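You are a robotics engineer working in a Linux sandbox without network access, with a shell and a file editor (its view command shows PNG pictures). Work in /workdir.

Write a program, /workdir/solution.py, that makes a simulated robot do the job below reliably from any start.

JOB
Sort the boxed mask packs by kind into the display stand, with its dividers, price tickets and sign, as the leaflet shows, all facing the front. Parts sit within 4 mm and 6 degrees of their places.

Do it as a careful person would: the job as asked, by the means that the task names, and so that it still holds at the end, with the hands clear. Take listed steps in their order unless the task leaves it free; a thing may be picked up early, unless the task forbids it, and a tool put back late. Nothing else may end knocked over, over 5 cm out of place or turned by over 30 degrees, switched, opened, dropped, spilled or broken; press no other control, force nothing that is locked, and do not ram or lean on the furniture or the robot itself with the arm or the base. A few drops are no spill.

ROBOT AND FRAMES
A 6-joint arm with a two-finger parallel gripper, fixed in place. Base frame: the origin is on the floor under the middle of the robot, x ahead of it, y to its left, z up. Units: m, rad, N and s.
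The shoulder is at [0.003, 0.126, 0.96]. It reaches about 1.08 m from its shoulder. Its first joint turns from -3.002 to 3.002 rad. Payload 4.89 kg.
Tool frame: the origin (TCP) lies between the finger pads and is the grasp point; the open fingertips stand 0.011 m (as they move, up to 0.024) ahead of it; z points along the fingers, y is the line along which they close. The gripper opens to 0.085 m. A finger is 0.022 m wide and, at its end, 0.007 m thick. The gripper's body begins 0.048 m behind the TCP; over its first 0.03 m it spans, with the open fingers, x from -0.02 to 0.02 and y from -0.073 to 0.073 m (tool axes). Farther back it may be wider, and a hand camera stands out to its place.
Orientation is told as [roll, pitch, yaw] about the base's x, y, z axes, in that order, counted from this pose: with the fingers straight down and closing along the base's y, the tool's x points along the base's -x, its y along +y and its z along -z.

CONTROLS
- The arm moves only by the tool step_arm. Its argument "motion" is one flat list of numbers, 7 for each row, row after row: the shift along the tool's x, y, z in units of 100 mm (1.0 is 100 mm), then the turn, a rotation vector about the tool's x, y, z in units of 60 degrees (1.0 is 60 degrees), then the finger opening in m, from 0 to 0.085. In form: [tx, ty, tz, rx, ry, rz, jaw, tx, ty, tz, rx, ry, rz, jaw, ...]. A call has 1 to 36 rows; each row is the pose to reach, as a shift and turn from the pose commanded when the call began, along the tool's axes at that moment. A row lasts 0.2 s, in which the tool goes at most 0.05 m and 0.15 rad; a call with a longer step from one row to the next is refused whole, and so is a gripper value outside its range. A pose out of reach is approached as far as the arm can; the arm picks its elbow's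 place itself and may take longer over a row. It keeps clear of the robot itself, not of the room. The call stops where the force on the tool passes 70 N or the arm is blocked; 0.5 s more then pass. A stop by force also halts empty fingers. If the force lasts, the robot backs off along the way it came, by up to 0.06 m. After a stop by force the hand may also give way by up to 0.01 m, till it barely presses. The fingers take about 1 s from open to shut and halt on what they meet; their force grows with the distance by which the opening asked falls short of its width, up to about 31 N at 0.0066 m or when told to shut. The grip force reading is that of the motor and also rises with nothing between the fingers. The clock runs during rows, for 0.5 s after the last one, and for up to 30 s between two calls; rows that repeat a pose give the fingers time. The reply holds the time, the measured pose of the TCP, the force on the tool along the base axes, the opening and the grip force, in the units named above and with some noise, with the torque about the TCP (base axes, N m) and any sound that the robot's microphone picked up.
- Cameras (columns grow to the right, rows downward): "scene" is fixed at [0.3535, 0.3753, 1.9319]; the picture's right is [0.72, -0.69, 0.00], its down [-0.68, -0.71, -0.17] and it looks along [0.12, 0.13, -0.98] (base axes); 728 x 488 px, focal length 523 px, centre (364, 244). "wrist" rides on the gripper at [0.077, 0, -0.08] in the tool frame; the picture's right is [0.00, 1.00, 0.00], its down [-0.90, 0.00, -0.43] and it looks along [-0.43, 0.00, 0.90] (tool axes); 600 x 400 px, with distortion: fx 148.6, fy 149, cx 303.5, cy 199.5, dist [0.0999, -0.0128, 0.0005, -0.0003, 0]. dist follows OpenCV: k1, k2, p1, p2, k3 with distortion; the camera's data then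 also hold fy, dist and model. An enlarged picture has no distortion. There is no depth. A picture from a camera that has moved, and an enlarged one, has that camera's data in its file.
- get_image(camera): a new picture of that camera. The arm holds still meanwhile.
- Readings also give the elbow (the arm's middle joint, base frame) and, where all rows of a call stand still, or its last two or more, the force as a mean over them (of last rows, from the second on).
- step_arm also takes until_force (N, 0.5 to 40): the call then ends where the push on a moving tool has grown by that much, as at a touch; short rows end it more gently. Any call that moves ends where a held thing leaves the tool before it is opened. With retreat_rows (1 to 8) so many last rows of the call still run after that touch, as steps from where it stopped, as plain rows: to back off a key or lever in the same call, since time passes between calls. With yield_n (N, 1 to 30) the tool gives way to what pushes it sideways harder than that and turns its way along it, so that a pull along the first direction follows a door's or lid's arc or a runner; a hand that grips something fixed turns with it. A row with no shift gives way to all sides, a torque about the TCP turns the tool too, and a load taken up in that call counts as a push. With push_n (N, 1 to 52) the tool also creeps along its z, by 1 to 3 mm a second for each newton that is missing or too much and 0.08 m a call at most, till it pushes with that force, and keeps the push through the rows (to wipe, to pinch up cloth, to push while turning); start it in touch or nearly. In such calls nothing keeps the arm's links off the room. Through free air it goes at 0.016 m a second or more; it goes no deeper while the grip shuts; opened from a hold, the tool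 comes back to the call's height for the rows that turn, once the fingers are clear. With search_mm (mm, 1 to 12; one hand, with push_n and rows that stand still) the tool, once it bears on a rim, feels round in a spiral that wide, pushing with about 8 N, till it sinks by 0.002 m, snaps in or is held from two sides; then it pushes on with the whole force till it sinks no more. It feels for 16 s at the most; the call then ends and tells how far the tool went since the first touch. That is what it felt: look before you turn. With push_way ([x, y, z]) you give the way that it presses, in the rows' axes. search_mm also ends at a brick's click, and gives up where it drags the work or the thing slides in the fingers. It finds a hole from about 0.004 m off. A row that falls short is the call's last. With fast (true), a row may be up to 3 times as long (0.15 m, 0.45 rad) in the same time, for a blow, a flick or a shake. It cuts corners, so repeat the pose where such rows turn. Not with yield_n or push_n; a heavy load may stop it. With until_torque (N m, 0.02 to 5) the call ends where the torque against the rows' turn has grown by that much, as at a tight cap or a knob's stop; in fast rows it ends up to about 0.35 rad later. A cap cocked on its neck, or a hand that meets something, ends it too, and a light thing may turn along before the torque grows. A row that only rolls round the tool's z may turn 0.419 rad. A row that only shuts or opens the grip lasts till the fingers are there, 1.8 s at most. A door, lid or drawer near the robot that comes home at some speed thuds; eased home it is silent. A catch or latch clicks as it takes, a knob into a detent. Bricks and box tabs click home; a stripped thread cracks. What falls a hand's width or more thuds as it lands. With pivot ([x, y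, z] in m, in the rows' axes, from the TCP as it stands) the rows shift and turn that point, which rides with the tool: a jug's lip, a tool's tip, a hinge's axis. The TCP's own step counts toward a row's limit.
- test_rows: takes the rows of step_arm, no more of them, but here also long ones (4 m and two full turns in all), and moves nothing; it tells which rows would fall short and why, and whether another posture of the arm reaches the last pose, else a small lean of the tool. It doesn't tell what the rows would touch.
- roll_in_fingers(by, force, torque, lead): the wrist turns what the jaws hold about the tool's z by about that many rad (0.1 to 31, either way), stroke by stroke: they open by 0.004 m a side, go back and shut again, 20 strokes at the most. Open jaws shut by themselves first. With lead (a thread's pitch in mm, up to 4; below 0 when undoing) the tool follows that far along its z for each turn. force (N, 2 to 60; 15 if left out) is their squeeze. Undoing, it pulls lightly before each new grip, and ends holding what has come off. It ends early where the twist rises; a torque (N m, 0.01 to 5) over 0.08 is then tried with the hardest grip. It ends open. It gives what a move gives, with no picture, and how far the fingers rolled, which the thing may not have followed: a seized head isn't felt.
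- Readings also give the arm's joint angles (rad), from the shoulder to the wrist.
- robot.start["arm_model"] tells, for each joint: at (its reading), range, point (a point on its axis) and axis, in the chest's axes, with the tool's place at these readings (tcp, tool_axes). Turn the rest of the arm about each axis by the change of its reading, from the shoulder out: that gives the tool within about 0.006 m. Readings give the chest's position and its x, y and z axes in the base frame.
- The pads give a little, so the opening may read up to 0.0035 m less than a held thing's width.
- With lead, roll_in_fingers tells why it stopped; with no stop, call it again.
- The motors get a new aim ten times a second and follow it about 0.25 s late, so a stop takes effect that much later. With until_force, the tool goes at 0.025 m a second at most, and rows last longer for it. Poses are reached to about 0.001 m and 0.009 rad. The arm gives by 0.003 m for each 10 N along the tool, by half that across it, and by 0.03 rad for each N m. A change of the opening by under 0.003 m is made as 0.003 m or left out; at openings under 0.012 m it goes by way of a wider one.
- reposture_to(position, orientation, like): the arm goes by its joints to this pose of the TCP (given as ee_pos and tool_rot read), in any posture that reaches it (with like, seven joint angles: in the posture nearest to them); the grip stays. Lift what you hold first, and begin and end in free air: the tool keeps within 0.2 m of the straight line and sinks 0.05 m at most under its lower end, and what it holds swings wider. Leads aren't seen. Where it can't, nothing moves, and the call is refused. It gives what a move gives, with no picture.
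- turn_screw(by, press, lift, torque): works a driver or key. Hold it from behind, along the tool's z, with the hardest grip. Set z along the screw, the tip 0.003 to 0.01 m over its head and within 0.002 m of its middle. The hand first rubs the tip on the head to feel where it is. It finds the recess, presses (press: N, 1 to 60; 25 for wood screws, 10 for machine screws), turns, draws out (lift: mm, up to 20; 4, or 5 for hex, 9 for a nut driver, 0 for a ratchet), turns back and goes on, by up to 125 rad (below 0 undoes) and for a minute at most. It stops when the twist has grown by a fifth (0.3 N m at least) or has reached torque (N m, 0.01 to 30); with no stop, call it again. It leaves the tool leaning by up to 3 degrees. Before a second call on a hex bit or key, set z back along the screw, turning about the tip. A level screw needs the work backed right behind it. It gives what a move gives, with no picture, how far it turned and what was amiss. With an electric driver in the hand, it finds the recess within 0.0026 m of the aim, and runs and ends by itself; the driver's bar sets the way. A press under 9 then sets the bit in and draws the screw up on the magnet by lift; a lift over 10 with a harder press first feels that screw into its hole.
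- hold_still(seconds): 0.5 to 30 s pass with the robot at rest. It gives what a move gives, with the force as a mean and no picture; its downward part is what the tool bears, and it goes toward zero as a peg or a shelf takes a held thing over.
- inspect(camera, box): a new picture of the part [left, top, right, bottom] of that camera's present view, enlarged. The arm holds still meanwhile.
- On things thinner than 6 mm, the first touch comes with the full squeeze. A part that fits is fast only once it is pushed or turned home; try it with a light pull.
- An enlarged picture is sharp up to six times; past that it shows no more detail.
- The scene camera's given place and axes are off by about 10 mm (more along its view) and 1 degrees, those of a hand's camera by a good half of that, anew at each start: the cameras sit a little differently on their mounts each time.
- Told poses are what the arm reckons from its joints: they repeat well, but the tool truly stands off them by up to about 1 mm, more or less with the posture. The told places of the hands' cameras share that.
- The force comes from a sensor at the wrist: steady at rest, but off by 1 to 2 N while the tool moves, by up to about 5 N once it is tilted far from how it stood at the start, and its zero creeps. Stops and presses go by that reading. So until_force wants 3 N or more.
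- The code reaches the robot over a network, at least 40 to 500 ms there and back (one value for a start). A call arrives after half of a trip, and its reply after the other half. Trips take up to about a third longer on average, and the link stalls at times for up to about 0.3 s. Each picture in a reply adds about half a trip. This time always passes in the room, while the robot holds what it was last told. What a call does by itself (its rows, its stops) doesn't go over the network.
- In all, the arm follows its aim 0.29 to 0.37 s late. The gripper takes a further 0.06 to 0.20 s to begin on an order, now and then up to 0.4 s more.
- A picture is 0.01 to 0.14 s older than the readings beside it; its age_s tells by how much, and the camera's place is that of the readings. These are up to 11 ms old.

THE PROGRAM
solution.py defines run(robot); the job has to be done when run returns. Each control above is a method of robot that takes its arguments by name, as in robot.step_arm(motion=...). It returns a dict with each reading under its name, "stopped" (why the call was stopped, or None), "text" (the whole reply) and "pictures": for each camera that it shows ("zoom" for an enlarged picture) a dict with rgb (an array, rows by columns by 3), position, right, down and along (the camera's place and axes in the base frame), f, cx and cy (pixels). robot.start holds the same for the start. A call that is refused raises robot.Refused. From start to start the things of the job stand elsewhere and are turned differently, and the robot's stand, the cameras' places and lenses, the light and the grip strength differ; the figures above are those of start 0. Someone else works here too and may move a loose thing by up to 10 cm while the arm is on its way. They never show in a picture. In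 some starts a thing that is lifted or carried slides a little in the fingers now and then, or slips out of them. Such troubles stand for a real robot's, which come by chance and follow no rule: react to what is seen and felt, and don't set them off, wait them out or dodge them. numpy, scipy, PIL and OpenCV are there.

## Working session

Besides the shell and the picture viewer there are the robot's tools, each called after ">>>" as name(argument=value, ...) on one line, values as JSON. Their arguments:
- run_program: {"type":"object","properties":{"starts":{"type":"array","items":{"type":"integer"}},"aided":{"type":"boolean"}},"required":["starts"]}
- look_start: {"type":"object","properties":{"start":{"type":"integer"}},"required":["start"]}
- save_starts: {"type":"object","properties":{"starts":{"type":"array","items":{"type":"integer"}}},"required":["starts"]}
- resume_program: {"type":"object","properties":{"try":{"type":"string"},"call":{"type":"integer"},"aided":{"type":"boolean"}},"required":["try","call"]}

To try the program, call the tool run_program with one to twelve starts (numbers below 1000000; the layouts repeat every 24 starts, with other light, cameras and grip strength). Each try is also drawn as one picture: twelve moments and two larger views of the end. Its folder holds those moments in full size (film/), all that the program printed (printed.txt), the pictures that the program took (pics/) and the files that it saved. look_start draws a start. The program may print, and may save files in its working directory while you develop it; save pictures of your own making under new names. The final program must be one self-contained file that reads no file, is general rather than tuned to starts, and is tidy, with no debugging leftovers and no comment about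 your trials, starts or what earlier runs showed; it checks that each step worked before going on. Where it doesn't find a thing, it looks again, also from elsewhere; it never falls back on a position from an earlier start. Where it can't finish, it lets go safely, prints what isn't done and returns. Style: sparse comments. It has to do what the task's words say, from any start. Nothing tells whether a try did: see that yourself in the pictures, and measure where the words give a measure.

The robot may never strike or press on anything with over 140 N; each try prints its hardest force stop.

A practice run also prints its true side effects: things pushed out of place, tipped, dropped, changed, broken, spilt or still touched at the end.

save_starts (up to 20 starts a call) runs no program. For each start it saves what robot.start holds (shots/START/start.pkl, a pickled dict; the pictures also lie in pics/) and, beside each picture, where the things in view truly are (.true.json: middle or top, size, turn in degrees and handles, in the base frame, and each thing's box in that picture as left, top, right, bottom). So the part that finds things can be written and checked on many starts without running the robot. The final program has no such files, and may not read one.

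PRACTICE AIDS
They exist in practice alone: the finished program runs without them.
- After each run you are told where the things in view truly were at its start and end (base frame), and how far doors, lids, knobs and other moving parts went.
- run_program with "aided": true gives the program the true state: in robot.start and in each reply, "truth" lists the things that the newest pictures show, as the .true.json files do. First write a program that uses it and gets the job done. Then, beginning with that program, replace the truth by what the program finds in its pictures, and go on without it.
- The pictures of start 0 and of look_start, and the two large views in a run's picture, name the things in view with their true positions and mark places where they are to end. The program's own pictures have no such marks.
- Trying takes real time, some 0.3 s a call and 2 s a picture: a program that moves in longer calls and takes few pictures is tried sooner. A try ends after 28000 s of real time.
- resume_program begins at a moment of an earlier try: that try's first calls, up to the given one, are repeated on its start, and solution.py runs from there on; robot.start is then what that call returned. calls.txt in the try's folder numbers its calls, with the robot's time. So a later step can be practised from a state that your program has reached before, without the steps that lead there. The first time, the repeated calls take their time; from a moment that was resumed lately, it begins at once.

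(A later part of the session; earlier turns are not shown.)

```bash
cd /workdir; cat -n dev/p4_job.py | sed -n 1,420p
```

```text
     1	
     2	
     3	# The job
     4	
     5	APPROACH, RELEASE = 12, 8
     6	# Stopped less than this above its seat, a part is inside its socket and sinks home when let go.
     7	DROP = {"divider": 0.018, "pack": 0.02, "ticket": 0.0035, "sign": 0.02}
     8	NOWHERE = pose((0, 0, -1))
     9	
    10	
    11	def padded(points, margin):
    12	    return np.concatenate([points + margin * np.array(d) for d in ((1, 1, 0), (1, -1, 0), (-1, 1, 0), (-1, -1, 0))])
    13	
    14	
    15	def upright(T):
    16	    return T[2, 2] > 0.997
    17	
    18	
    19	def held_width(part):
    20	    """In mm. A ticket is held by its ends, since the packs stand too close behind its slot."""
    21	    return round(2 * part.shape.corners[:, 0 if part.shape is TICKET else 1].max() / MM)
    22	
    23	
    24	def ticket_grasps():
    25	    """Fingertip poses on a ticket's ends: from its top, aslant with one corner of the pads, or on its face."""
    26	    headings = (90 * DEG, -90 * DEG)
    27	    for depth, heading, tilt in itertools.product((25, 22, 19), headings, (0, 0.22, 0.3, -0.22)):
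    28	        yield spot(0, 0, 43) @ pose(turn=(tilt, 0, 0)) @ spot(0, 0, -depth, heading)
    29	    for tilt, side, heading in itertools.product((0.45, 0.6, 0.75, 0.9, 1.1), (1, -1), headings):
    30	        corner = spot(0, side * 9 * np.sin(2 * tilt), 28.5 - 9 * np.cos(2 * tilt))
    31	        yield corner @ pose(turn=(side * tilt, 0, 0)) @ spot(0, -side * 11, 0, heading)
    32	    faces = [(22, lean) for lean in (0, 0.14, -0.14, 0.27, -0.27)] + [(z, 0) for z in (31, 13, 39, 5)]
    33	    for (z, lean), side, heading in itertools.product(faces, (1, -1), headings):
    34	        face = spot(0, -side * (2.5 + 11 * abs(lean)), z)
    35	        yield face @ pose(turn=(side * np.pi / 2 + lean, 0, 0)) @ spot(yaw=heading)
    36	
    37	
    38	def grasps(part):
    39	    """Tool poses in the part's frame, the handiest first: held over its middle, a part that slides stays upright."""
    40	    tilts = sorted(np.arange(-7, 8) * 0.15, key=abs)
    41	    if part.shape is TICKET:
    42	        tips = list(ticket_grasps())
    43	    elif part.shape is DIVIDER:
    44	        tips = [spot(x, 0, 83 + x / 2) @ pose(turn=(0, tilt, 0)) @ spot(z=-19) for x in (-4, -17) for tilt in tilts]
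    45	    else:
    46	        options = [(tilt, side, aside) for tilt, side, aside in itertools.product(tilts, (1, -1), (0, 0.5, 1))
    47	                   if aside >= (abs(tilt) - 0.62) / 0.3 or aside == 1]
    48	        options.sort(key=lambda o: abs(o[0]) + 0.35 * (o[0] * o[1] > 0) + 0.8 * o[2])
    49	        top, width = part.shape.corners.max(0)[[2, 0]] / MM
    50	        tips = [spot(0.9 * width * aside * np.sin(tilt), 0, top - 12) @ pose(turn=(0, tilt, 0))
    51	                @ spot(0, 0, -19, np.arccos(side)) for tilt, side, aside in options]
    52	    return [tip @ DOWN @ pose((0, 0, -fingertip(held_width(part) * MM))) for tip in tips]
    53	
    54	
    55	class Job:
    56	    def __init__(self, robot):
    57	        self.stand, self.rack = Thing("stand", STAND, "stand"), Thing("rack", RACK, "rack")
    58	        self.robot, self.arm, self.mount = robot, Arm(robot, self.stand), np.eye(4)
    59	        self.trays = [Thing("tray", TRAY, "wood") for _ in range(2)]
    60	        self.holders = [self.stand, self.rack, *self.trays]
    61	        self.dividers = [Thing("divider", DIVIDER, "divider", self.rack, spot(x, 0, 7)) for x in (-120, 0, 120)]
    62	        self.tickets = [Thing("ticket", TICKET, "any", self.rack, spot(x, -38, 7)) for x in (-135, -45, 45, 135)]
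    63	        self.sign = Thing("sign", SIGN, "sign", self.rack, spot(0, 38, 9))
    64	        self.packs = [Thing("pack", PACK, "any", tray, spot(0, 43 * slot, 4))
    65	                      for tray in self.trays for slot in np.arange(-2.5, 3)]
    66	        self.parts = [*self.dividers, *self.packs, *self.tickets, self.sign]
    67	        self.things = [self.arm.hand, *self.holders, *self.parts]
    68	        self.slots = {part: (part.parent, part.local) for part in self.parts}
    69	        self.rests, self.missing, self.gripped = {}, {}, None
    70	        self.just_found, self.tumbled, self.done = set(), set(), set()
    71	
    72	    def group(self, holder):
    73	        return [holder] + [part for part in self.parts if part.parent is holder]
    74	
    75	    def obstacles(self, *but):
    76	        return np.concatenate([apply(t.T, t.shape.points) for t in self.holders + self.parts if t not in but])
    77	
    78	    def ground(self, part, place):
    79	        return Ground([thing for thing in self.holders + self.parts if thing is not part], place)
    80	
    81	    def outline(self):
    82	        """Corners of the fingers and of what they hold, in the tool's frame."""
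    83	        hand = self.arm.hand
    84	        return apply(inv(hand.T), np.concatenate([thing.corners for thing in self.group(hand)]))
    85	
    86	    def holds(self, part):
    87	        return abs(self.arm.width / MM - held_width(part)) < 1.6
    88	
    89	    def lose(self, part):
    90	        self.missing[part] = part.corners.mean(0) * (1, 1, 0) + (0, 0, TABLE)
    91	        part.parent, part.local = None, NOWHERE
    92	
    93	    def feel(self, poses, **stops):
    94	        """Moves; tells whether the last pose was reached, and checks that the load is still there."""
    95	        arrived = self.arm.move(poses, **stops)
    96	        for part in self.group(self.arm.hand)[1:]:
    97	            if not self.holds(part):
    98	                self.lose(part)
    99	                raise Trouble(f"a {part.name} slipped out of the fingers")
   100	        return arrived
   101	
   102	    def go(self, poses, **stops):
   103	        if not self.feel(poses, **stops):
   104	            raise Trouble("the arm was stopped on its way")
   105	
   106	    def above(self, T):
   107	        """The tool's pose at flying height over this one."""
   108	        self.arm.top = max(CLEAR, *[part.corners[:, 2].max() + 0.02 for part in self.group(self.stand)])
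   109	        return self.arm.shaft(T, self.outline())[-1]
   110	
   111	    def fly(self, goal):
   112	        self.above(goal)
   113	        self.go(self.arm.flight(goal, self.outline()))
   114	
   115	    def rise(self):
   116	        self.above(self.arm.hand.T)
   117	        self.go(self.arm.shaft(self.arm.hand.T, self.outline())[1:])
   118	
   119	    def step_aside(self, x, y):
   120	        self.fly(self.above(self.arm.roomy(pose(self.stand.T[:3, :3] @ (x, y, 0)) @ self.above(self.arm.hand.T))))
   121	
   122	    def park(self, place, side):
   123	        """Swings the arm to one side of a place on the table."""
   124	        bearing = np.arctan2(place[1], place[0]) + side * 60 * DEG
   125	        self.fly(self.arm.roomy(spot(420 * np.cos(bearing), 420 * np.sin(bearing), 1080, bearing) @ DOWN))
   126	
   127	    def view_from(self, frame, x, y, z, heading):
   128	        """Puts the camera at a place in this frame, with the fingers down."""
   129	        T = self.arm.roomy(frame @ spot(x, y, z, heading * DEG) @ DOWN @ pose(-CAMERA[:3, 3]))
   130	        self.fly(self.above(self.arm.leaned(T, (T @ CAMERA)[:3, 3])))
   131	
   132	    def look(self, points):
   133	        return View(self.arm.picture(points), self.things, self.mount)
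   134	
   135	    def look_at(self, holder, margin):
   136	        return self.look(padded(np.concatenate([thing.corners for thing in self.group(holder)]), margin))
   137	
   138	    # Finding things
   139	
   140	    def find_from_above(self, side):
   141	        camera = camera_pose(self.robot.start["pictures"]["scene"])
   142	        aim = camera[:3, 3] + camera[:3, 2] * (TABLE - camera[2, 3]) / camera[2, 2]
   143	        self.park(aim, side)
   144	        view = View(self.robot.get_image(camera="scene")["pictures"]["scene"], self.holders + self.parts)
   145	        places = list(wood_spots(view, aim))
   146	        middle = np.mean(places, 0)
   147	        misfits = []
   148	        for holder, place, radius in zip(self.holders, [middle, middle, *places], (0.25, 0.3, 0.11, 0.11)):
   149	            holder.T = pose(place, (0, 0, np.arctan2(middle[1], middle[0]) - 90 * DEG))
   150	            misfits.append(sweep_colours(view, self.group(holder), radius, 42 * DEG))
   151	        dbg("scene", np.round(misfits, 2))
   152	        return max(misfits)
   153	
   154	    def survey(self):
   155	        """Looks closely at every holder, and finds from that how the hand's camera sits; gives a view of each."""
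   156	        left, right = sorted(self.trays, key=lambda tray: (inv(self.stand.T) @ tray.T)[0, 3])
   157	        stations = [(right, 0, -200, 400, 90), (self.stand, 130, -40, 400, 180), (self.stand, 0, -140, 380, 90),
   158	                    (self.rack, 0, -170, 340, 90), (self.stand, -130, -40, 400, 0), (left, 0, -200, 400, 90)]
   159	        sightings, views = [], {}
   160	        for holder, *station in stations:
   161	            self.view_from(holder.T, *station)
   162	            group = self.group(holder)
   163	            if holder not in views:
   164	                sweep_colours(self.look_at(holder, 0.05), group, 0.13, 18 * DEG)
   165	                self.view_from(holder.T, *station)
   166	            views[holder] = view = self.look_at(holder, 0.01)
   167	            sweep_colours(view, group, 0.024, 6 * DEG)
   168	            align([view], group, (8, 8, 6 if sightings else 22, 0, 0, 2), (10, 10, 10, 1.5, 1.5, 3))
   169	            if align([view], group, (3, 3, 3, 0, 0, 0.5), (10, 10, 10, 1.5, 1.5, 3)) < 0.7:
   170	                raise Trouble(f"the {holder.name} can't be made out")
   171	            sightings.append(sighting(view, group))
   172	            holder.T = level(holder.T)
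   173	            self.mount, error = calibrate(sightings)
   174	        dbg("mount", np.round(twist(self.mount) * 1000, 1), "error", np.round(error, 2))
   175	        if max(error) > 0.9:
   176	            raise Trouble("the pictures of the holders disagree")
   177	        return views
   178	
   179	    def find_holders(self):
   180	        for side, allowed in ((-1, 0.34), (1, 0.34), (-1.3, 0.4), (1.3, 0.4), (-1, 1), (1, 1)):
   181	            try:
   182	                if self.find_from_above(side) < allowed:
   183	                    return self.survey()
   184	            except (Trouble, self.robot.Refused) as trouble:
   185	                print(trouble)
   186	                self.mount = np.eye(4)
   187	        raise Trouble("the stand, the rack and the trays can't all be found")
   188	
   189	    def read_parts(self, views):
   190	        """Tells the kind of each pack and ticket, and which way each pack faces."""
   191	        for view in views.values():
   192	            view.things = self.holders + self.parts
   193	        for part in self.parts:
   194	            part.colour = base_colour(views[part.parent], part)
   195	        name_kinds(self.packs)
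   196	        name_kinds(self.tickets)
   197	        contrasts = [title_contrast(views[pack.parent], pack) for pack in self.packs]
   198	        dbg([(pack.paint, round(float(c), 1)) for pack, c in zip(self.packs, contrasts)])
   199	        for pack, contrast in zip(self.packs, contrasts):
   200	            if contrast < 1.7:
   201	                pack.local = pack.local @ spot(yaw=np.pi)
   202	        dbg([ticket.paint for ticket in self.tickets])
   203	
   204	    def stays(self, holder, views):
   205	        """Whether the holder still stands about where it stood; corrects its pose."""
   206	        before = holder.T = level(holder.T)
   207	        if align(views, self.group(holder), (4, 4, 0, 0, 0, 1), (4, 4, 1, 0.2, 0.2, 1)) > 0.55:
   208	            return True
   209	        holder.T = before
   210	        return False
   211	
   212	    def track(self, holder, views):
   213	        """Makes sure of a holder's pose; if it isn't there, looks for it and ends the present step."""
   214	        if self.stays(holder, views) or holder in self.just_found:
   215	            return
   216	        for station in ((0, -160, 420, 90), (0, -160, 400, 90), (130, -40, 420, 180), (-130, -40, 420, 0)):
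   217	            self.view_from(holder.T, *station)
   218	            holder.T = level(holder.T)
   219	            sweep_colours(self.look_at(holder, 0.09), self.group(holder), 0.13, 36 * DEG)
   220	            view = self.look_at(holder, 0.01)
   221	            align([view], self.group(holder), (8, 8, 0, 0, 0, 2), (10, 10, 1, 0.2, 0.2, 3))
   222	            if self.stays(holder, [view]):
   223	                self.just_found.add(holder)
   224	                raise Moved(f"the {holder.name} had to be looked for")
   225	        raise Trouble(f"the {holder.name} can't be found")
   226	
   227	    def match(self, part, views, sweep, slack, about_foot=False):
   228	        """Fits a part's pose to the pictures; gives the share of its outline that shows, or 0 for a wrong colour."""
   229	        share = align(views, [part], sweep, slack, pose(part.shape.middle * (not about_foot)))
   230	        alike = max(likeness(base_colour(view, part), part.colour, (1.2, 0.5, 0.5)) for view in views)
   231	        dbg("   colour", part.name, part.paint, round(float(alike), 2)) if share > 0.6 else None
   232	        return share if alike > 0.4 else 0.0
   233	
   234	    def find_part(self, part, seat, radius):
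   235	        """Looks for a part that is not where it should be: in its seat, where it last stood, or lying about."""
   236	        near, views = self.missing[part], []
   237	        frame = pose(near, (0, 0, yaw_of(self.stand.T)))
   238	        for x, y, heading in ((0.9, 0, 180), (-0.9, 0, 0), (0, -1, 90)):
   239	            self.view_from(frame, x * radius / MM, y * radius / MM, 260 + radius / MM, heading)
   240	            views.append(self.look(padded(np.array([near, near + (0, 0, part.shape.corners[:, 2].max())]), radius)))
   241	        for view in views:
   242	            view.things = self.holders + self.parts
   243	        found = [(0.0, None, NOWHERE)]
   244	        for holder, place in ((self.stand, seat), self.rests.get(part, self.slots[part])):
   245	            if holder is None or norm((holder.T @ place)[:2, 3] - near[:2]) > 0.1:
   246	                continue
   247	            self.track(holder, views)
   248	            for height in (0, 0.014, 0.028) if holder is self.stand and part.shape is not TICKET else (0,):
   249	                part.parent, part.local = holder, raised(place, height)
   250	                sweep = (7, 2, 8, 14, 12, 0) if part.shape is TICKET else (5, 2, 7, 6, 4, 0)
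   251	                if part.shape is PACK and holder is self.rack:
   252	                    sweep = (35, 4, 2, 2, 2, 0)
   253	                share = self.match(part, views, sweep, np.maximum(sweep, 1), about_foot=True)
   254	                found.append((share + 0.05 - height, holder, part.local))
   255	        part.parent, part.local = None, NOWHERE
   256	        if max(share for share, *_ in found) < 0.85:
   257	            ground = self.ground(part, near)
   258	            for part.local in lying_poses(views, part, ground, frame, radius)[:15]:
   259	                self.match(part, views, (4, 4, 4, 10, 10, 10), (5, 5, 5, 12, 12, 12))
   260	                share = self.match(part, views, (1, 1, 1, 2, 2, 2), (3, 3, 3, 5, 5, 5))
   261	                rise = ground.rise(apply(part.T, part.shape.points))
   262	                if share > 0.82:
   263	                    found.append((share - 5 * abs(rise), None, ground.settled(part)))
   264	        share, part.parent, part.local = max(found, key=lambda entry: entry[0])
   265	        dbg("   found", round(share, 2), part.parent and part.parent.name, np.round(twist(inv(self.rack.T) @ part.T @ pose(part.shape.middle)) / np.repeat((MM, DEG), 3)), ftr(terr(part)))
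   266	        report_lost(part, near)
   267	        if share < 0.68:
   268	            part.parent, part.local = None, NOWHERE
   269	            raise Trouble(f"a {part.name} is not to be seen")
   270	        del self.missing[part]
   271	        self.just_found.add(part)
   272	        if part.shape is TICKET and (part.parent is None or part in self.tumbled):
   273	            self.tumbled.add(part)
   274	            read_ticket(views, part)
   275	
   276	    # Planning
   277	
   278	    def opening(self, part, holder):
   279	        return held_width(part) + (RELEASE if holder is self.stand and part is not self.sign else APPROACH)
   280	
   281	    def has_room(self, part, T, grasp, opening):
   282	        """Whether the hand can bring the part to this pose, or fetch it from there, and leave."""
   283	        arm, others = self.arm, self.obstacles(part)
   284	        others = others[norm(others[:, :2] - T[:2, 3], axis=1) < 0.45]
   285	        if arm.clearance(T @ grasp, opening, others) < 2 * MM:
   286	            return False
   287	        fingers = finger_shape(opening).corners
   288	        for above in arm.shaft(T @ grasp, np.r_[fingers, apply(inv(grasp), part.shape.corners)]):
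   289	            carried = above @ inv(grasp)
   290	            if arm.clearance(above, opening, others) < 2 * MM:
   291	                return False
   292	            leans = carried[:3, 2] @ T[:3, 2] < 0.9999 and carried[2, 3] > T[2, 3] + 0.01
   293	            if leans and part.shape.gap(apply(inv(carried), others)) < 1.2 * MM:
   294	                return False
   295	        everything = np.r_[others, apply(T, part.shape.points)] if upright(T) else others
   296	        return all(arm.clearance(above, opening, everything) > 1.5 * MM for above in arm.shaft(T @ grasp, fingers))
   297	
   298	    def entries(self, part, seat):
   299	        """Where a part may be let go so that it ends on its seat; a sign beyond the upright reach leans in the post."""
   300	        yield self.stand, raised(seat, 0.004 * (part.shape is TICKET))
   301	        for lean in (4, 6, 8, 10, 12) if part is self.sign else ():
   302	            yield self.stand, seat @ spot(z=23) @ pose(turn=(lean * DEG, 0, 0)) @ spot(z=-7)
   303	
   304	    def spare_seats(self, part):
   305	        """Free places where a part can be set down to be taken another way."""
   306	        slots = [self.slots[other] for other in self.parts if other.shape is part.shape]
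   307	        if part.shape is PACK:
   308	            slots.append((self.rack, spot(0, 0, 24.8)))
   309	        seats = [(holder, place @ spot(yaw=yaw)) for holder, place in slots for yaw in (0, np.pi)]
   310	        if part.shape is TICKET:
   311	            seats += [(tray, spot(0, y, 43.4, yaw) @ pose(turn=(side * 90 * DEG, 0, 0)) @ spot(z=-27))
   312	                      for tray in self.trays for y in (-21.5, 64.5) for yaw in (0, np.pi) for side in (1, -1)]
   313	        others = self.obstacles(part, *self.holders)
   314	        return [(holder, place) for holder, place in seats
   315	                if part.shape.gap(apply(inv(holder.T @ place), others)) > 0.005]
   316	
   317	    def next_move(self, part, seat, stops):
   318	        """The place to take a part to next, and the grasp: its seat, or a spare one if no grasp suits both ends."""
   319	        goals, options = list(self.entries(part, seat)), grasps(part)
   320	        places = [(part.parent, part.local), *goals, *(self.spare_seats(part) if stops else ())]
   321	
   322	        @functools.cache
   323	        def room(index, option):
   324	            holder, place = places[index]
   325	            T = place if holder is None else level(holder.T) @ place
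   326	            return self.has_room(part, T, options[option], self.opening(part, holder))
   327	
   328	        def link(a, b):
   329	            return next((i for i in range(len(options)) if room(b, i) and room(a, i)), None)
   330	
   331	        targets = range(1, len(goals) + 1)
   332	        for _ in range(stops + 1):
   333	            for index in targets:
   334	                if (option := link(0, index)) is not None:
   335	                    return *places[index], options[option]
   336	            targets = [a for a in range(len(goals) + 1, len(places)) if any(link(a, b) is not None for b in targets)]
   337	        return None
   338	
   339	    # Handling
   340	
   341	    def confirm(self, part, view):
   342	        """Makes sure, just before it is taken, of how a part stands or lies."""
   343	        before, standing = part.local, part.T[2, 2] > 0.9
   344	        sweep = (3, 1.5, 0, 3, 0, 0) if standing else (3, 0, 3, 0, 3, 0)
   345	        if align([view], [part], sweep, (2, 1, 0.3, 2, 0.3, 1) if standing else (2, 0.5, 2, 1, 2, 1)) < 0.55:
   346	            part.local = before
   347	            if part not in self.just_found:
   348	                self.lose(part)
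   349	                raise Trouble(f"a {part.name} is not where it was")
   350	        if abs(part.T[2, 1]) > 0.5:
   351	            part.T = self.ground(part, part.T[:3, 3]).settled(part)
   352	        if part in self.tumbled and read_ticket([view], part):
   353	            raise Trouble("a ticket is the other way round")
   354	
   355	    def pick(self, part, grasp):
   356	        arm, holder = self.arm, part.parent
   357	        self.rests[part] = holder, part.local
   358	        opening = self.opening(part, holder)
   359	        fingers = finger_shape(opening).corners
   360	        top = max(thing.corners[:, 2].max() for thing in self.group(holder or self.rack) + [part]) + 0.015
   361	        top = max(top, CLEAR) if self.missing else top
   362	        arm.jaw = opening * MM
   363	        self.fly(arm.shaft(part.T @ grasp, fingers, top)[-1])
   364	        view = self.look_at(holder, 0) if holder else self.look(padded(part.corners, 0.04))
   365	        if holder:
   366	            self.track(holder, [view])
   367	        if part.shape in (PACK, TICKET):
   368	            self.confirm(part, view)
   369	        self.just_found.clear()
   370	        target = (level(part.T, part.T[2, 3]) if part.shape is PACK and upright(part.T) else part.T) @ grasp
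   371	        if not self.feel(arm.shaft(target, fingers, top)[::-1], until_force=8):
   372	            self.lose(part)
   373	            raise Trouble(f"the fingers met something on the way to a {part.name}")
   374	        if abs(grasp[1, 2]) > 0.95:
   375	            self.feel([raised(target, -0.008)], stride=0.002, until_force=4)
   376	        # No more than a light squeeze, to spare the packs.
   377	        arm.set_jaw(max(held_width(part) - 4.5, 0) * MM)
   378	        dbg("grip", arm.width)
   379	        if not self.holds(part):
   380	            arm.set_jaw(opening * MM)
   381	            self.lose(part)
   382	            raise Trouble(f"the fingers missed a {part.name}")
   383	        off = twist(inv(arm.hand.T) @ part.T @ grasp) * (1, 0, 1, 0, 1, 0)
   384	        part.parent, part.local = arm.hand, pose(off[:3], off[3:]) @ inv(grasp)
   385	        self.gripped = self.look(padded(part.corners, 0.008)) if part.shape is TICKET else None, part.local
   386	        self.rise()
   387	
   388	    def check_hold(self, part, goal):
   389	        """Finds how a part has slid in the fingers, and brings it over its goal."""
   390	        first, held = self.gripped
   391	        if part.shape is TICKET:
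   392	            self.fly(self.above(goal @ inv(part.local)))
   393	            view = self.look(padded(apply(part.T, np.r_[TICKET.corners, TICKET.corners - (0, 0, 0.015)]), 0.008))
   394	            slide, agreement = print_slide(first, view, held)
   395	            dbg("   print slide", np.round(twist(slide) / np.repeat((MM, DEG), 3), 1), round(agreement, 2), ftr(terr(part)))
   396	            if agreement > 0.7 and held[2, 2] < -0.9:
   397	                part.local = slide @ held
   398	            return
   399	        if part is self.sign and abs(apply(inv(held) @ CAMERA, self.mount[:3, 3])[0]) < 0.103:
   400	            # With its narrow side out of sight, a slide of the sign can only be felt as it is lowered.
   401	            self.fly(self.above(goal @ inv(held)))
   402	            return
   403	        corners = np.r_[near_corners(part), near_corners(part) - (0, 0, 0.02)]
   404	        corners = np.r_[apply(held, corners), apply(part.local, corners)]
   405	        for margin in (0.018, 0.05):
   406	            views = []
   407	            for x, y in ((0.03, -0.12), (-0.02, -0.06), (0, 0)):
   408	                T = pose(self.stand.T[:3, :3] @ (x, y, 0)) @ self.above(goal @ inv(part.local))
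   409	                self.fly(self.above(self.arm.roomy(T)))
   410	                views.append(self.look(padded(apply(self.arm.hand.T, corners), margin)))
   411	            for view in views:
   412	                view.T = views[-1].T
   413	            slide, score = gauge_slide(views, part, held)
   414	            off = twist(inv(held) @ slide @ held @ pose(part.shape.middle)) - np.r_[part.shape.middle, 0, 0, 0]
   415	            dbg("gauge", np.round(off[[2, 4]] / (-MM, DEG), 1), round(score, 1), ftr(terr(part)))
   416	            if score > 0.9:
   417	                part.local = slide @ held if abs(off[2]) > 3.2 * MM or abs(off[4]) > 1.3 * DEG else held
   418	                return
   419	
   420	    def rim(self, part, goal, margin):
```

```bash
cd /workdir; cat -n dev/p4_job.py | sed -n 420,600p; cat dev/x_drop.py; cat dev/dbg.py
```

```text
   420	    def rim(self, part, goal, margin):
   421	        """The height of the highest thing within a margin round the foot of a part that is lowered to this pose."""
   422	        corners, points = apply(goal, part.shape.corners), self.obstacles(part)
   423	        foot = apply(inv(level(goal)), corners[corners[:, 2] < corners[:, 2].min() + 0.01])
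   424	        near = np.abs(apply(inv(level(goal)), points)[:, :2]) < np.abs(foot[:, :2]).max(0) + margin
   425	        return points[near.all(1), 2].max(initial=corners[:, 2].min())
   426	
   427	    def lower(self, part, goal):
   428	        """Lowers a held part, feeling its way; tells whether it is far enough down to be let go."""
   429	        arm, mouth = self.arm, self.rim(part, goal, 0.007)
   430	        flat = mouth < apply(goal, part.shape.corners)[:, 2].min() + 0.003
   431	        end = raised(goal, -0.012 * flat) @ inv(part.local)
   432	        shaft = arm.shaft(end, self.outline(), self.rim(part, goal, (0.025, 0.007)) + 0.025)[::-1]
   433	        self.go(arm.shaft(shaft[0], self.outline())[::-1])
   434	        inside = arm.shaft(end, self.outline(), mouth - 0.012)[::-1]
   435	        entry = [T for T in shaft if T[2, 3] > inside[0][2, 3]] + inside[:1]
   436	        if part.shape is TICKET and not flat:
   437	            for y in (0, 1.2, -1.2, 2.4, -2.4):
   438	                aside = pose(goal[:3, 1] * y * MM)
   439	                arrived = self.feel([aside @ T for T in entry], stride=0.003, until_force=10)
   440	                if arrived or part.corners[:, 2].min() < mouth - 0.004:
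   441	                    break
   442	                dbg("   probe", y, round(1000 * (part.corners[:, 2].min() - mouth), 1))
   443	                entry = [raised(inside[0], arm.hand.T[2, 3] + 0.004 - inside[0][2, 3]), inside[0]]
   444	                self.go([raised(arm.hand.T, 0.004)])
   445	        else:
   446	            # So light a push that a corner that catches can't turn the part in the fingers.
   447	            self.feel(entry, stride=0.003, until_force=4)
   448	        dbg("   mouth", round(1000 * (part.corners[:, 2].min() - mouth)))
   449	        if len(inside) > 1 and part.corners[:, 2].min() < mouth - 0.006:
   450	            self.feel(inside, stride=0.004, until_force=8 if part.shape is PACK else 12)
   451	        dbg("seated", np.round(twist(inv(goal) @ part.T) / np.repeat((MM, DEG), 3), 1), ftr(terr(part)))
   452	        leaning = part is self.sign and not upright(goal)
   453	        return flat or part.T[2, 3] - goal[2, 3] < (0.005 if leaning else DROP[part.name])
   454	
   455	    def straighten_sign(self):
   456	        """Pushes a sign that leans in the post's mouth upright with the front finger, so that it sinks home."""
   457	        arm = self.arm
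   458	        tips = apply(arm.hand.T, [(0, 0, fingertip(arm.width))])[0]
   459	        aim = apply(inv(self.stand.T), tips) * (1, 0, 1) + (0, 0.0795 + arm.width / 2, 0)
   460	        aim = apply(self.stand.T, aim)
   461	        self.feel([arm.leaned(pose(aim - tips) @ arm.hand.T, aim)], stride=0.003, until_force=5)
   462	        arm.set_jaw(0.04)
   463	
   464	    def put(self, part, holder, place, seat):
   465	        arm = self.arm
   466	        for x, y in ((0, 0), (0, 0), (0, 1.5), (0, -1.5), (2.5, 0), (-2.5, 0)):
   467	            self.check_hold(part, holder.T @ place)
   468	            turned = abs(twist(part.local @ inv(self.gripped[1]))[4])
   469	            if part.shape is PACK and holder is not self.rack and turned > 11 * DEG:
   470	                raise Trouble("a pack has turned too far in the fingers")
   471	            try:
   472	                self.track(holder, [self.look(padded((holder.T @ place)[None, :3, 3], 0.12))])
   473	            except Moved:
   474	                continue
   475	            if self.lower(part, holder.T @ place @ spot(x, y)):
   476	                break
   477	        else:
   478	            raise Trouble(f"a {part.name} won't go in")
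   479	        self.just_found.clear()
   480	        arm.set_jaw(self.opening(part, holder) * MM)
   481	        part.parent, part.local = self.rests[part] = holder, seat if holder is self.stand else place
   482	        if holder is self.stand and not upright(place):
   483	            self.straighten_sign()
   484	        self.step_aside(*((0.06, 0) if part.shape is DIVIDER else (0, -0.06)))
   485	        view = self.look(padded(part.corners, 0.05))
   486	        self.stays(holder, [view])
   487	        sweep = (4, 3, 4, 3, 0, 0) if holder is self.stand else (20, 3, 3, 3, 2, 0)
   488	        share = self.match(part, [view], sweep, (sweep[0], 3, 3, 3, 2, 2))
   489	        if share < 0.55 or holder is self.stand and not self.seated(part, seat):
   490	            self.lose(part)
   491	            raise Trouble(f"a {part.name} is not where it was put")
   492	        if part in self.tumbled:
   493	            read_ticket([view], part)
   494	
   495	    def put_aside(self, part, seat):
   496	        """Sets a held part down on the rack, to be taken afresh."""
   497	        place = spot(0, 0, 24.8) if part.shape is PACK else self.slots[part][1]
   498	        ways = [place @ spot(yaw=yaw) for yaw in (0, np.pi)]
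   499	        way = min(ways, key=lambda way: abs(self.arm.roll(self.rack.T @ way @ inv(part.local))))
   500	        self.put(part, self.rack, way, seat)
   501	
   502	    def seated(self, part, seat):
   503	        middle = pose(part.shape.middle)
   504	        off = twist(inv(self.stand.T @ seat @ middle) @ part.T @ middle) / np.repeat((MM, DEG), 3)
   505	        dbg("   off", np.round(off, 1)) if np.abs(off[:3]).max() < 50 else None
   506	        return (np.abs(off) < (4, 4, 5, 6, 6, 6)).all()
   507	
   508	    def transfer(self, part, seat):
   509	        """Works on a part until it is seen on its seat; tells whether it is."""
   510	        radii, searches, troubles = (0.12, 0.16, 0.24), 0, []
   511	        for _ in range(16):
   512	            try:
   513	                if part.parent is self.arm.hand:
   514	                    self.put_aside(part, seat)
   515	                elif part in self.missing:
   516	                    if searches == len(radii):
   517	                        break
   518	                    searches += 1
   519	                    self.find_part(part, seat, radii[searches - 1])
   520	                    searches = 0
   521	                elif self.seated(part, seat):
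   522	                    part.parent, part.local = self.stand, seat
   523	                    return True
   524	                elif move := self.next_move(part, seat, 0) or self.next_move(part, seat, 3):
   525	                    holder, place, grasp = move
   526	                    dbg("===", part.name, part.paint, holder.name, np.round(place[:3, 3] * 1000), "grasp", np.round(grasp[:3, 2], 2), round(grasp[0, 0], 1))
   527	                    self.pick(part, grasp)
   528	                    self.put(part, holder, place, seat)
   529	                else:
   530	                    print(f"there is no way to take hold of a {part.name}")
   531	                    break
   532	            except (Trouble, self.robot.Refused) as trouble:
   533	                print(trouble)
   534	                troubles.append(str(trouble))
   535	                if troubles.count(str(trouble)) > 3:
   536	                    break
   537	        return False
   538	
   539	    def steps(self):
   540	        """The leaflet's steps, each a list of seats in the stand with the parts that may go there."""
   541	        lanes = [((lane - 1.5) * LANE, kind) for lane, kind in enumerate(KINDS)]
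   542	        yield [(spot(x, 3, 8, 90 * DEG), self.dividers) for x in (-LANE, 0, LANE)]
   543	        for x, kind in lanes:
   544	            yield [(spot(x, y, floor), [pack for pack in self.packs if pack.paint == kind]) for y, floor in POCKETS]
   545	        yield [(spot(x, -81, 10), [ticket for ticket in self.tickets if ticket.paint == kind]) for x, kind in lanes]
   546	        yield [(spot(0, 82, 164), [self.sign])]
   547	
   548	    def let_go(self):
   549	        """Stands what the fingers still hold on the table beside the stand, and lifts the hand clear."""
   550	        arm = self.arm
   551	        for part in self.group(arm.hand)[1:]:
   552	            others = self.obstacles(part)[:, :2]
   553	            places = [self.stand.T @ spot(x, y) for x in range(-400, 401, 50) for y in (-140, -110, 0)]
   554	            place = max(places, key=lambda T: norm(others - T[:2, 3], axis=1).min())
   555	            ways = [place @ spot(z=-5, yaw=yaw) @ inv(part.local) for yaw in (0, np.pi)]
   556	            goal = min(ways, key=lambda T: abs(arm.roll(T)))
   557	            self.fly(self.above(goal))
   558	            self.feel(arm.shaft(goal, self.outline())[::-1], until_force=5)
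   559	            arm.set_jaw((held_width(part) + APPROACH) * MM)
   560	            self.lose(part)
   561	        self.rise()
   562	
   563	    def attempt(self, part, seat):
   564	        if self.transfer(part, seat):
   565	            self.done.add(part)
   566	        for _ in range(3):
   567	            try:
   568	                return self.let_go()
   569	            except (Trouble, self.robot.Refused) as trouble:
   570	                print(trouble)
   571	        raise Trouble("the hand can't be got clear")
   572	
   573	    def fill(self, step):
   574	        """Does one step; a part that could not be placed is tried again when the others are out of its way."""
   575	        seats = {}
   576	        for seat, parts in step:
   577	            parts = sorted((part for part in parts if part not in seats),
   578	                           key=lambda part: (part.local[0, 0] > 0, -norm(part.T[:2, 3])))
   579	            part = next((part for part in parts if self.next_move(part, seat, 0)), parts[0])
   580	            seats[part] = seat
   581	            self.attempt(part, seat)
   582	        for part, seat in seats.items():
   583	            if part not in self.done:
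   584	                self.attempt(part, seat)
   585	
   586	
   587	def run(robot):
   588	    job = Job(robot)
   589	    try:
   590	        job.read_parts(job.find_holders())
   591	        for step in job.steps():
   592	            job.fill(step)
   593	        job.park(job.stand.T[:3, 3], -1)
   594	    except (Trouble, robot.Refused) as trouble:
   595	        print(trouble)
   596	    for part in job.parts:
   597	        if part not in job.done:
   598	            print("Not in its place:", part.name, part.paint if part.paint in KINDS else "")

_rng = np.random.default_rng(int(_time.time() * 1e6) % 1000003); _done = set(); _rise0, _ch0 = Job.rise, Job.check_hold
_P = dict(ticket=0.5, pack=0.0, divider=0.0, sign=0.0); _mode = {}
def _drop(self, part, T, why):
    a = self.arm; _done.add(part); a.move([pose(_rng.normal(0, 0.001, 3)) @ T @ pose(turn=(0, _rng.normal(0, 0.08), 0))])
    a.set_jaw(a.width + 0.012); self.lose(part); raise Trouble(f"DROPPED {part.paint} {why}")
def _rise(self):
    for part in self.group(self.arm.hand)[1:]:
        if part not in _mode: _mode[part] = _rng.choice(('lift', 'lift', 'fly', 'down')) if _rng.random() < _P[part.name] else None
        if _mode[part] == 'lift' and part not in _done:
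            h = _rng.uniform(0.04, 0.18); self.arm.move([raised(self.arm.hand.T, h)]); _drop(self, part, self.arm.hand.T, f'lift{h:.2f}')
    _rise0(self)
def _check(self, part, goal):
    if _mode.get(part) == 'fly' and part not in _done:
        T = self.arm.hand.T; d = (goal[:3, 3] - part.T[:3, 3]) * (1, 1, 0) * _rng.uniform(0.1, 0.9); _drop(self, part, pose(d) @ T, 'fly')
    _ch0(self, part, goal)
    if _mode.get(part) == 'down' and part not in _done:
        h = _rng.uniform(0.04, 0.16); self.arm.move([raised(goal, h) @ inv(part.local)]); _drop(self, part, self.arm.hand.T, f'down{h:.2f}')
Job.rise, Job.check_hold = _rise, _check
_run2 = run
def run(robot):
    _run2(robot); raise RuntimeError('stress build')


# ---- debug hooks (not in the final program)
import pickle as _pk, time as _time, traceback as _tb
_SH = dict(STAND=STAND, RACK=RACK, TRAY=TRAY, PACK=PACK, DIVIDER=DIVIDER, TICKET=TICKET, SIGN=SIGN, PALM=PALM)
_D = dict(n=0, job=None, f=None, t=open('dbg.txt', 'w'))
import builtins as _b
def dbg(*a): _b.print(*a, file=_D['t'], flush=True)
def print(*a):
    dbg(*a)
    if str(a[0]).startswith(('real', 'Not in', 'Trace')) or 'Error' in str(a[0]): _b.print(*a)
def _snap():
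    j = _D['job']; nm = {id(v): k for k, v in _SH.items()}
    return [(t.name, nm.get(id(t.shape), round(j.arm.width / MM)), t.paint, j.things.index(t.parent) if t.parent else None, t.local.copy()) for t in j.things]
def _log(*rec):
    if _D['f'] is None: _D['f'] = open('log.pkl', 'wb')
    _pk.dump(rec, _D['f']); _D['f'].flush()
_vi = View.__init__
def _vinit(self, picture, things, mount=np.eye(4)):
    _vi(self, picture, things, mount); _D['n'] += 1; self.n = _D['n']
    _log('view', self.n, {k: v for k, v in picture.items() if k != 'rgb'}, cv2.imencode('.png', picture['rgb'])[1].tobytes(), mount, _snap())
View.__init__ = _vinit
_ji = Job.__init__
def _jinit(self, robot):
    _ji(self, robot); _D['job'] = self
Job.__init__ = _jinit
_TN = dict(stand='display stand', rack='rack', tray='tray', divider='divider', ticket='ticket', sign='mask sign', pack='pack')
def terr(t, truth=None):
    truth = truth or _D.get('truth') or []
    c = (t.shape.corners.min(0) + t.shape.corners.max(0)) / 2; T = t.T; w = apply(T, c)
    cand = [x for x in truth if _TN[t.name] in x['name']]
    if not cand: return None
    x = min(cand, key=lambda x: norm(w - x['centre']))
    e = (x['centre'] - w) @ T[:3, :3] / MM
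    if norm(e) > 30 and t.parent is not None and t.parent.name != 'hand': return None
    yaw = (x['yaw'] + (90 if t.name == 'divider' else 0) - yaw_of(T) / DEG + 180) % 360 - 180
    return np.r_[e, yaw, x['tilt'], np.arccos(min(T[2, 2], 1)) / DEG]
def ftr(e): return '' if e is None else ' TRUE-EST ' + ' '.join(f'{x:.1f}' for x in e[:4]) + f' tilt {e[4]:.0f}/{e[5]:.1f}'
def report_lost(part, near):
    j = _D['job']; cand = [x for x in _D.get('truth') or [] if _TN[part.name] in x['name']]
    cand = [x for x in cand if all(norm(np.array(x['centre']) - p.corners.mean(0)) > 0.012 for p in j.parts if p.name == part.name and p is not part)]
    for x in cand[:2]:
        dbg('LOST', x['name'], 'stand frame', np.round(apply(inv(j.stand.T), np.array(x['centre'])) * 1000), 'from drop', np.round((x['centre'] - near) @ j.stand.T[:3, :3] * 1000), 'yaw', round(x['yaw'] - yaw_of(j.stand.T) / DEG), 'tilt', x['tilt'])
def _wrap(fn):
    def w(view, group, *a, **k):
        before, T0 = _snap(), group[0].T
        r = fn(view, group, *a, **k)
        idx = [_D['job'].things.index(t) for t in group]
        d = twist(inv(T0) @ group[0].T) / np.repeat((MM, DEG), 3)
        ns = [v.n for v in view] if isinstance(view, list) else [view.n]; view = view[-1] if isinstance(view, list) else view
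        dbg(f'   [v{view.n} {fn.__name__} {group[0].name}{idx[0]} f={view.f:.0f}] {r:.2f} d=' + ' '.join(f'{x:.1f}' for x in d) + ftr(terr(group[0])))
        for n in ns: _log(fn.__name__, n, idx, a, k, r, before, _snap())
        return r
    return w
align = _wrap(align); sweep_colours = _wrap(sweep_colours)
class _Spy:
    def __init__(s, r): s._r = r; s.start = r.start; s.Refused = r.Refused; s.n = 0
    def __getattr__(s, name):
        def call(**k):
            o = getattr(s._r, name)(**k); s.n += 1; s.t = o.get('time_s', getattr(s, 't', 0))
            _D['truth'] = o.get('truth')
            extra = [l for l in o['text'].split('\n') if l.split(':')[0] not in ('time_s', 'ee_pos', 'tool_rot', 'contact_force', 'torque', 'gripper_width', 'gripper_force', 'joint angles', 'elbow', 'chest position', 'chest axes', "joints allow a turn about the tool's z of", 'mean force', 'stops so far')]
            if name == 'step_arm' and (extra or o['stopped']): dbg(f'   <call {s.n} t={o["time_s"]} F={o["contact_force"]}', ' | '.join(extra)[:150])
            _log('call', s.n, name, k, {a: b for a, b in o.items() if a != 'pictures'})
            return o
        return call
_run = run
def run(robot):
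    t0 = _time.time(); spy = _Spy(robot)
    try: _run(spy)
    except Exception: print(_tb.format_exc()[-300:])
    print(f'real {_time.time() - t0:.0f}s cpu {_time.process_time():.0f}s calls {spy.n} views {_D["n"]} robot time {spy.t}')

_an = Arm.note
def _note(self, reply):
    _an(self, reply); j = _D['job']
    for p in j.group(self.hand)[1:] if j else []:
        e = terr(p)
        if e is not None and norm(e[:3]) < 30 and (norm(e[:3]) > 3.5 or abs(e[4] - e[5]) > 1.5): dbg(f'   HELD t={reply["time_s"]} w={self.width} z={p.T[2,3]-TABLE:.3f}', ftr(e))
Arm.note = _note
```

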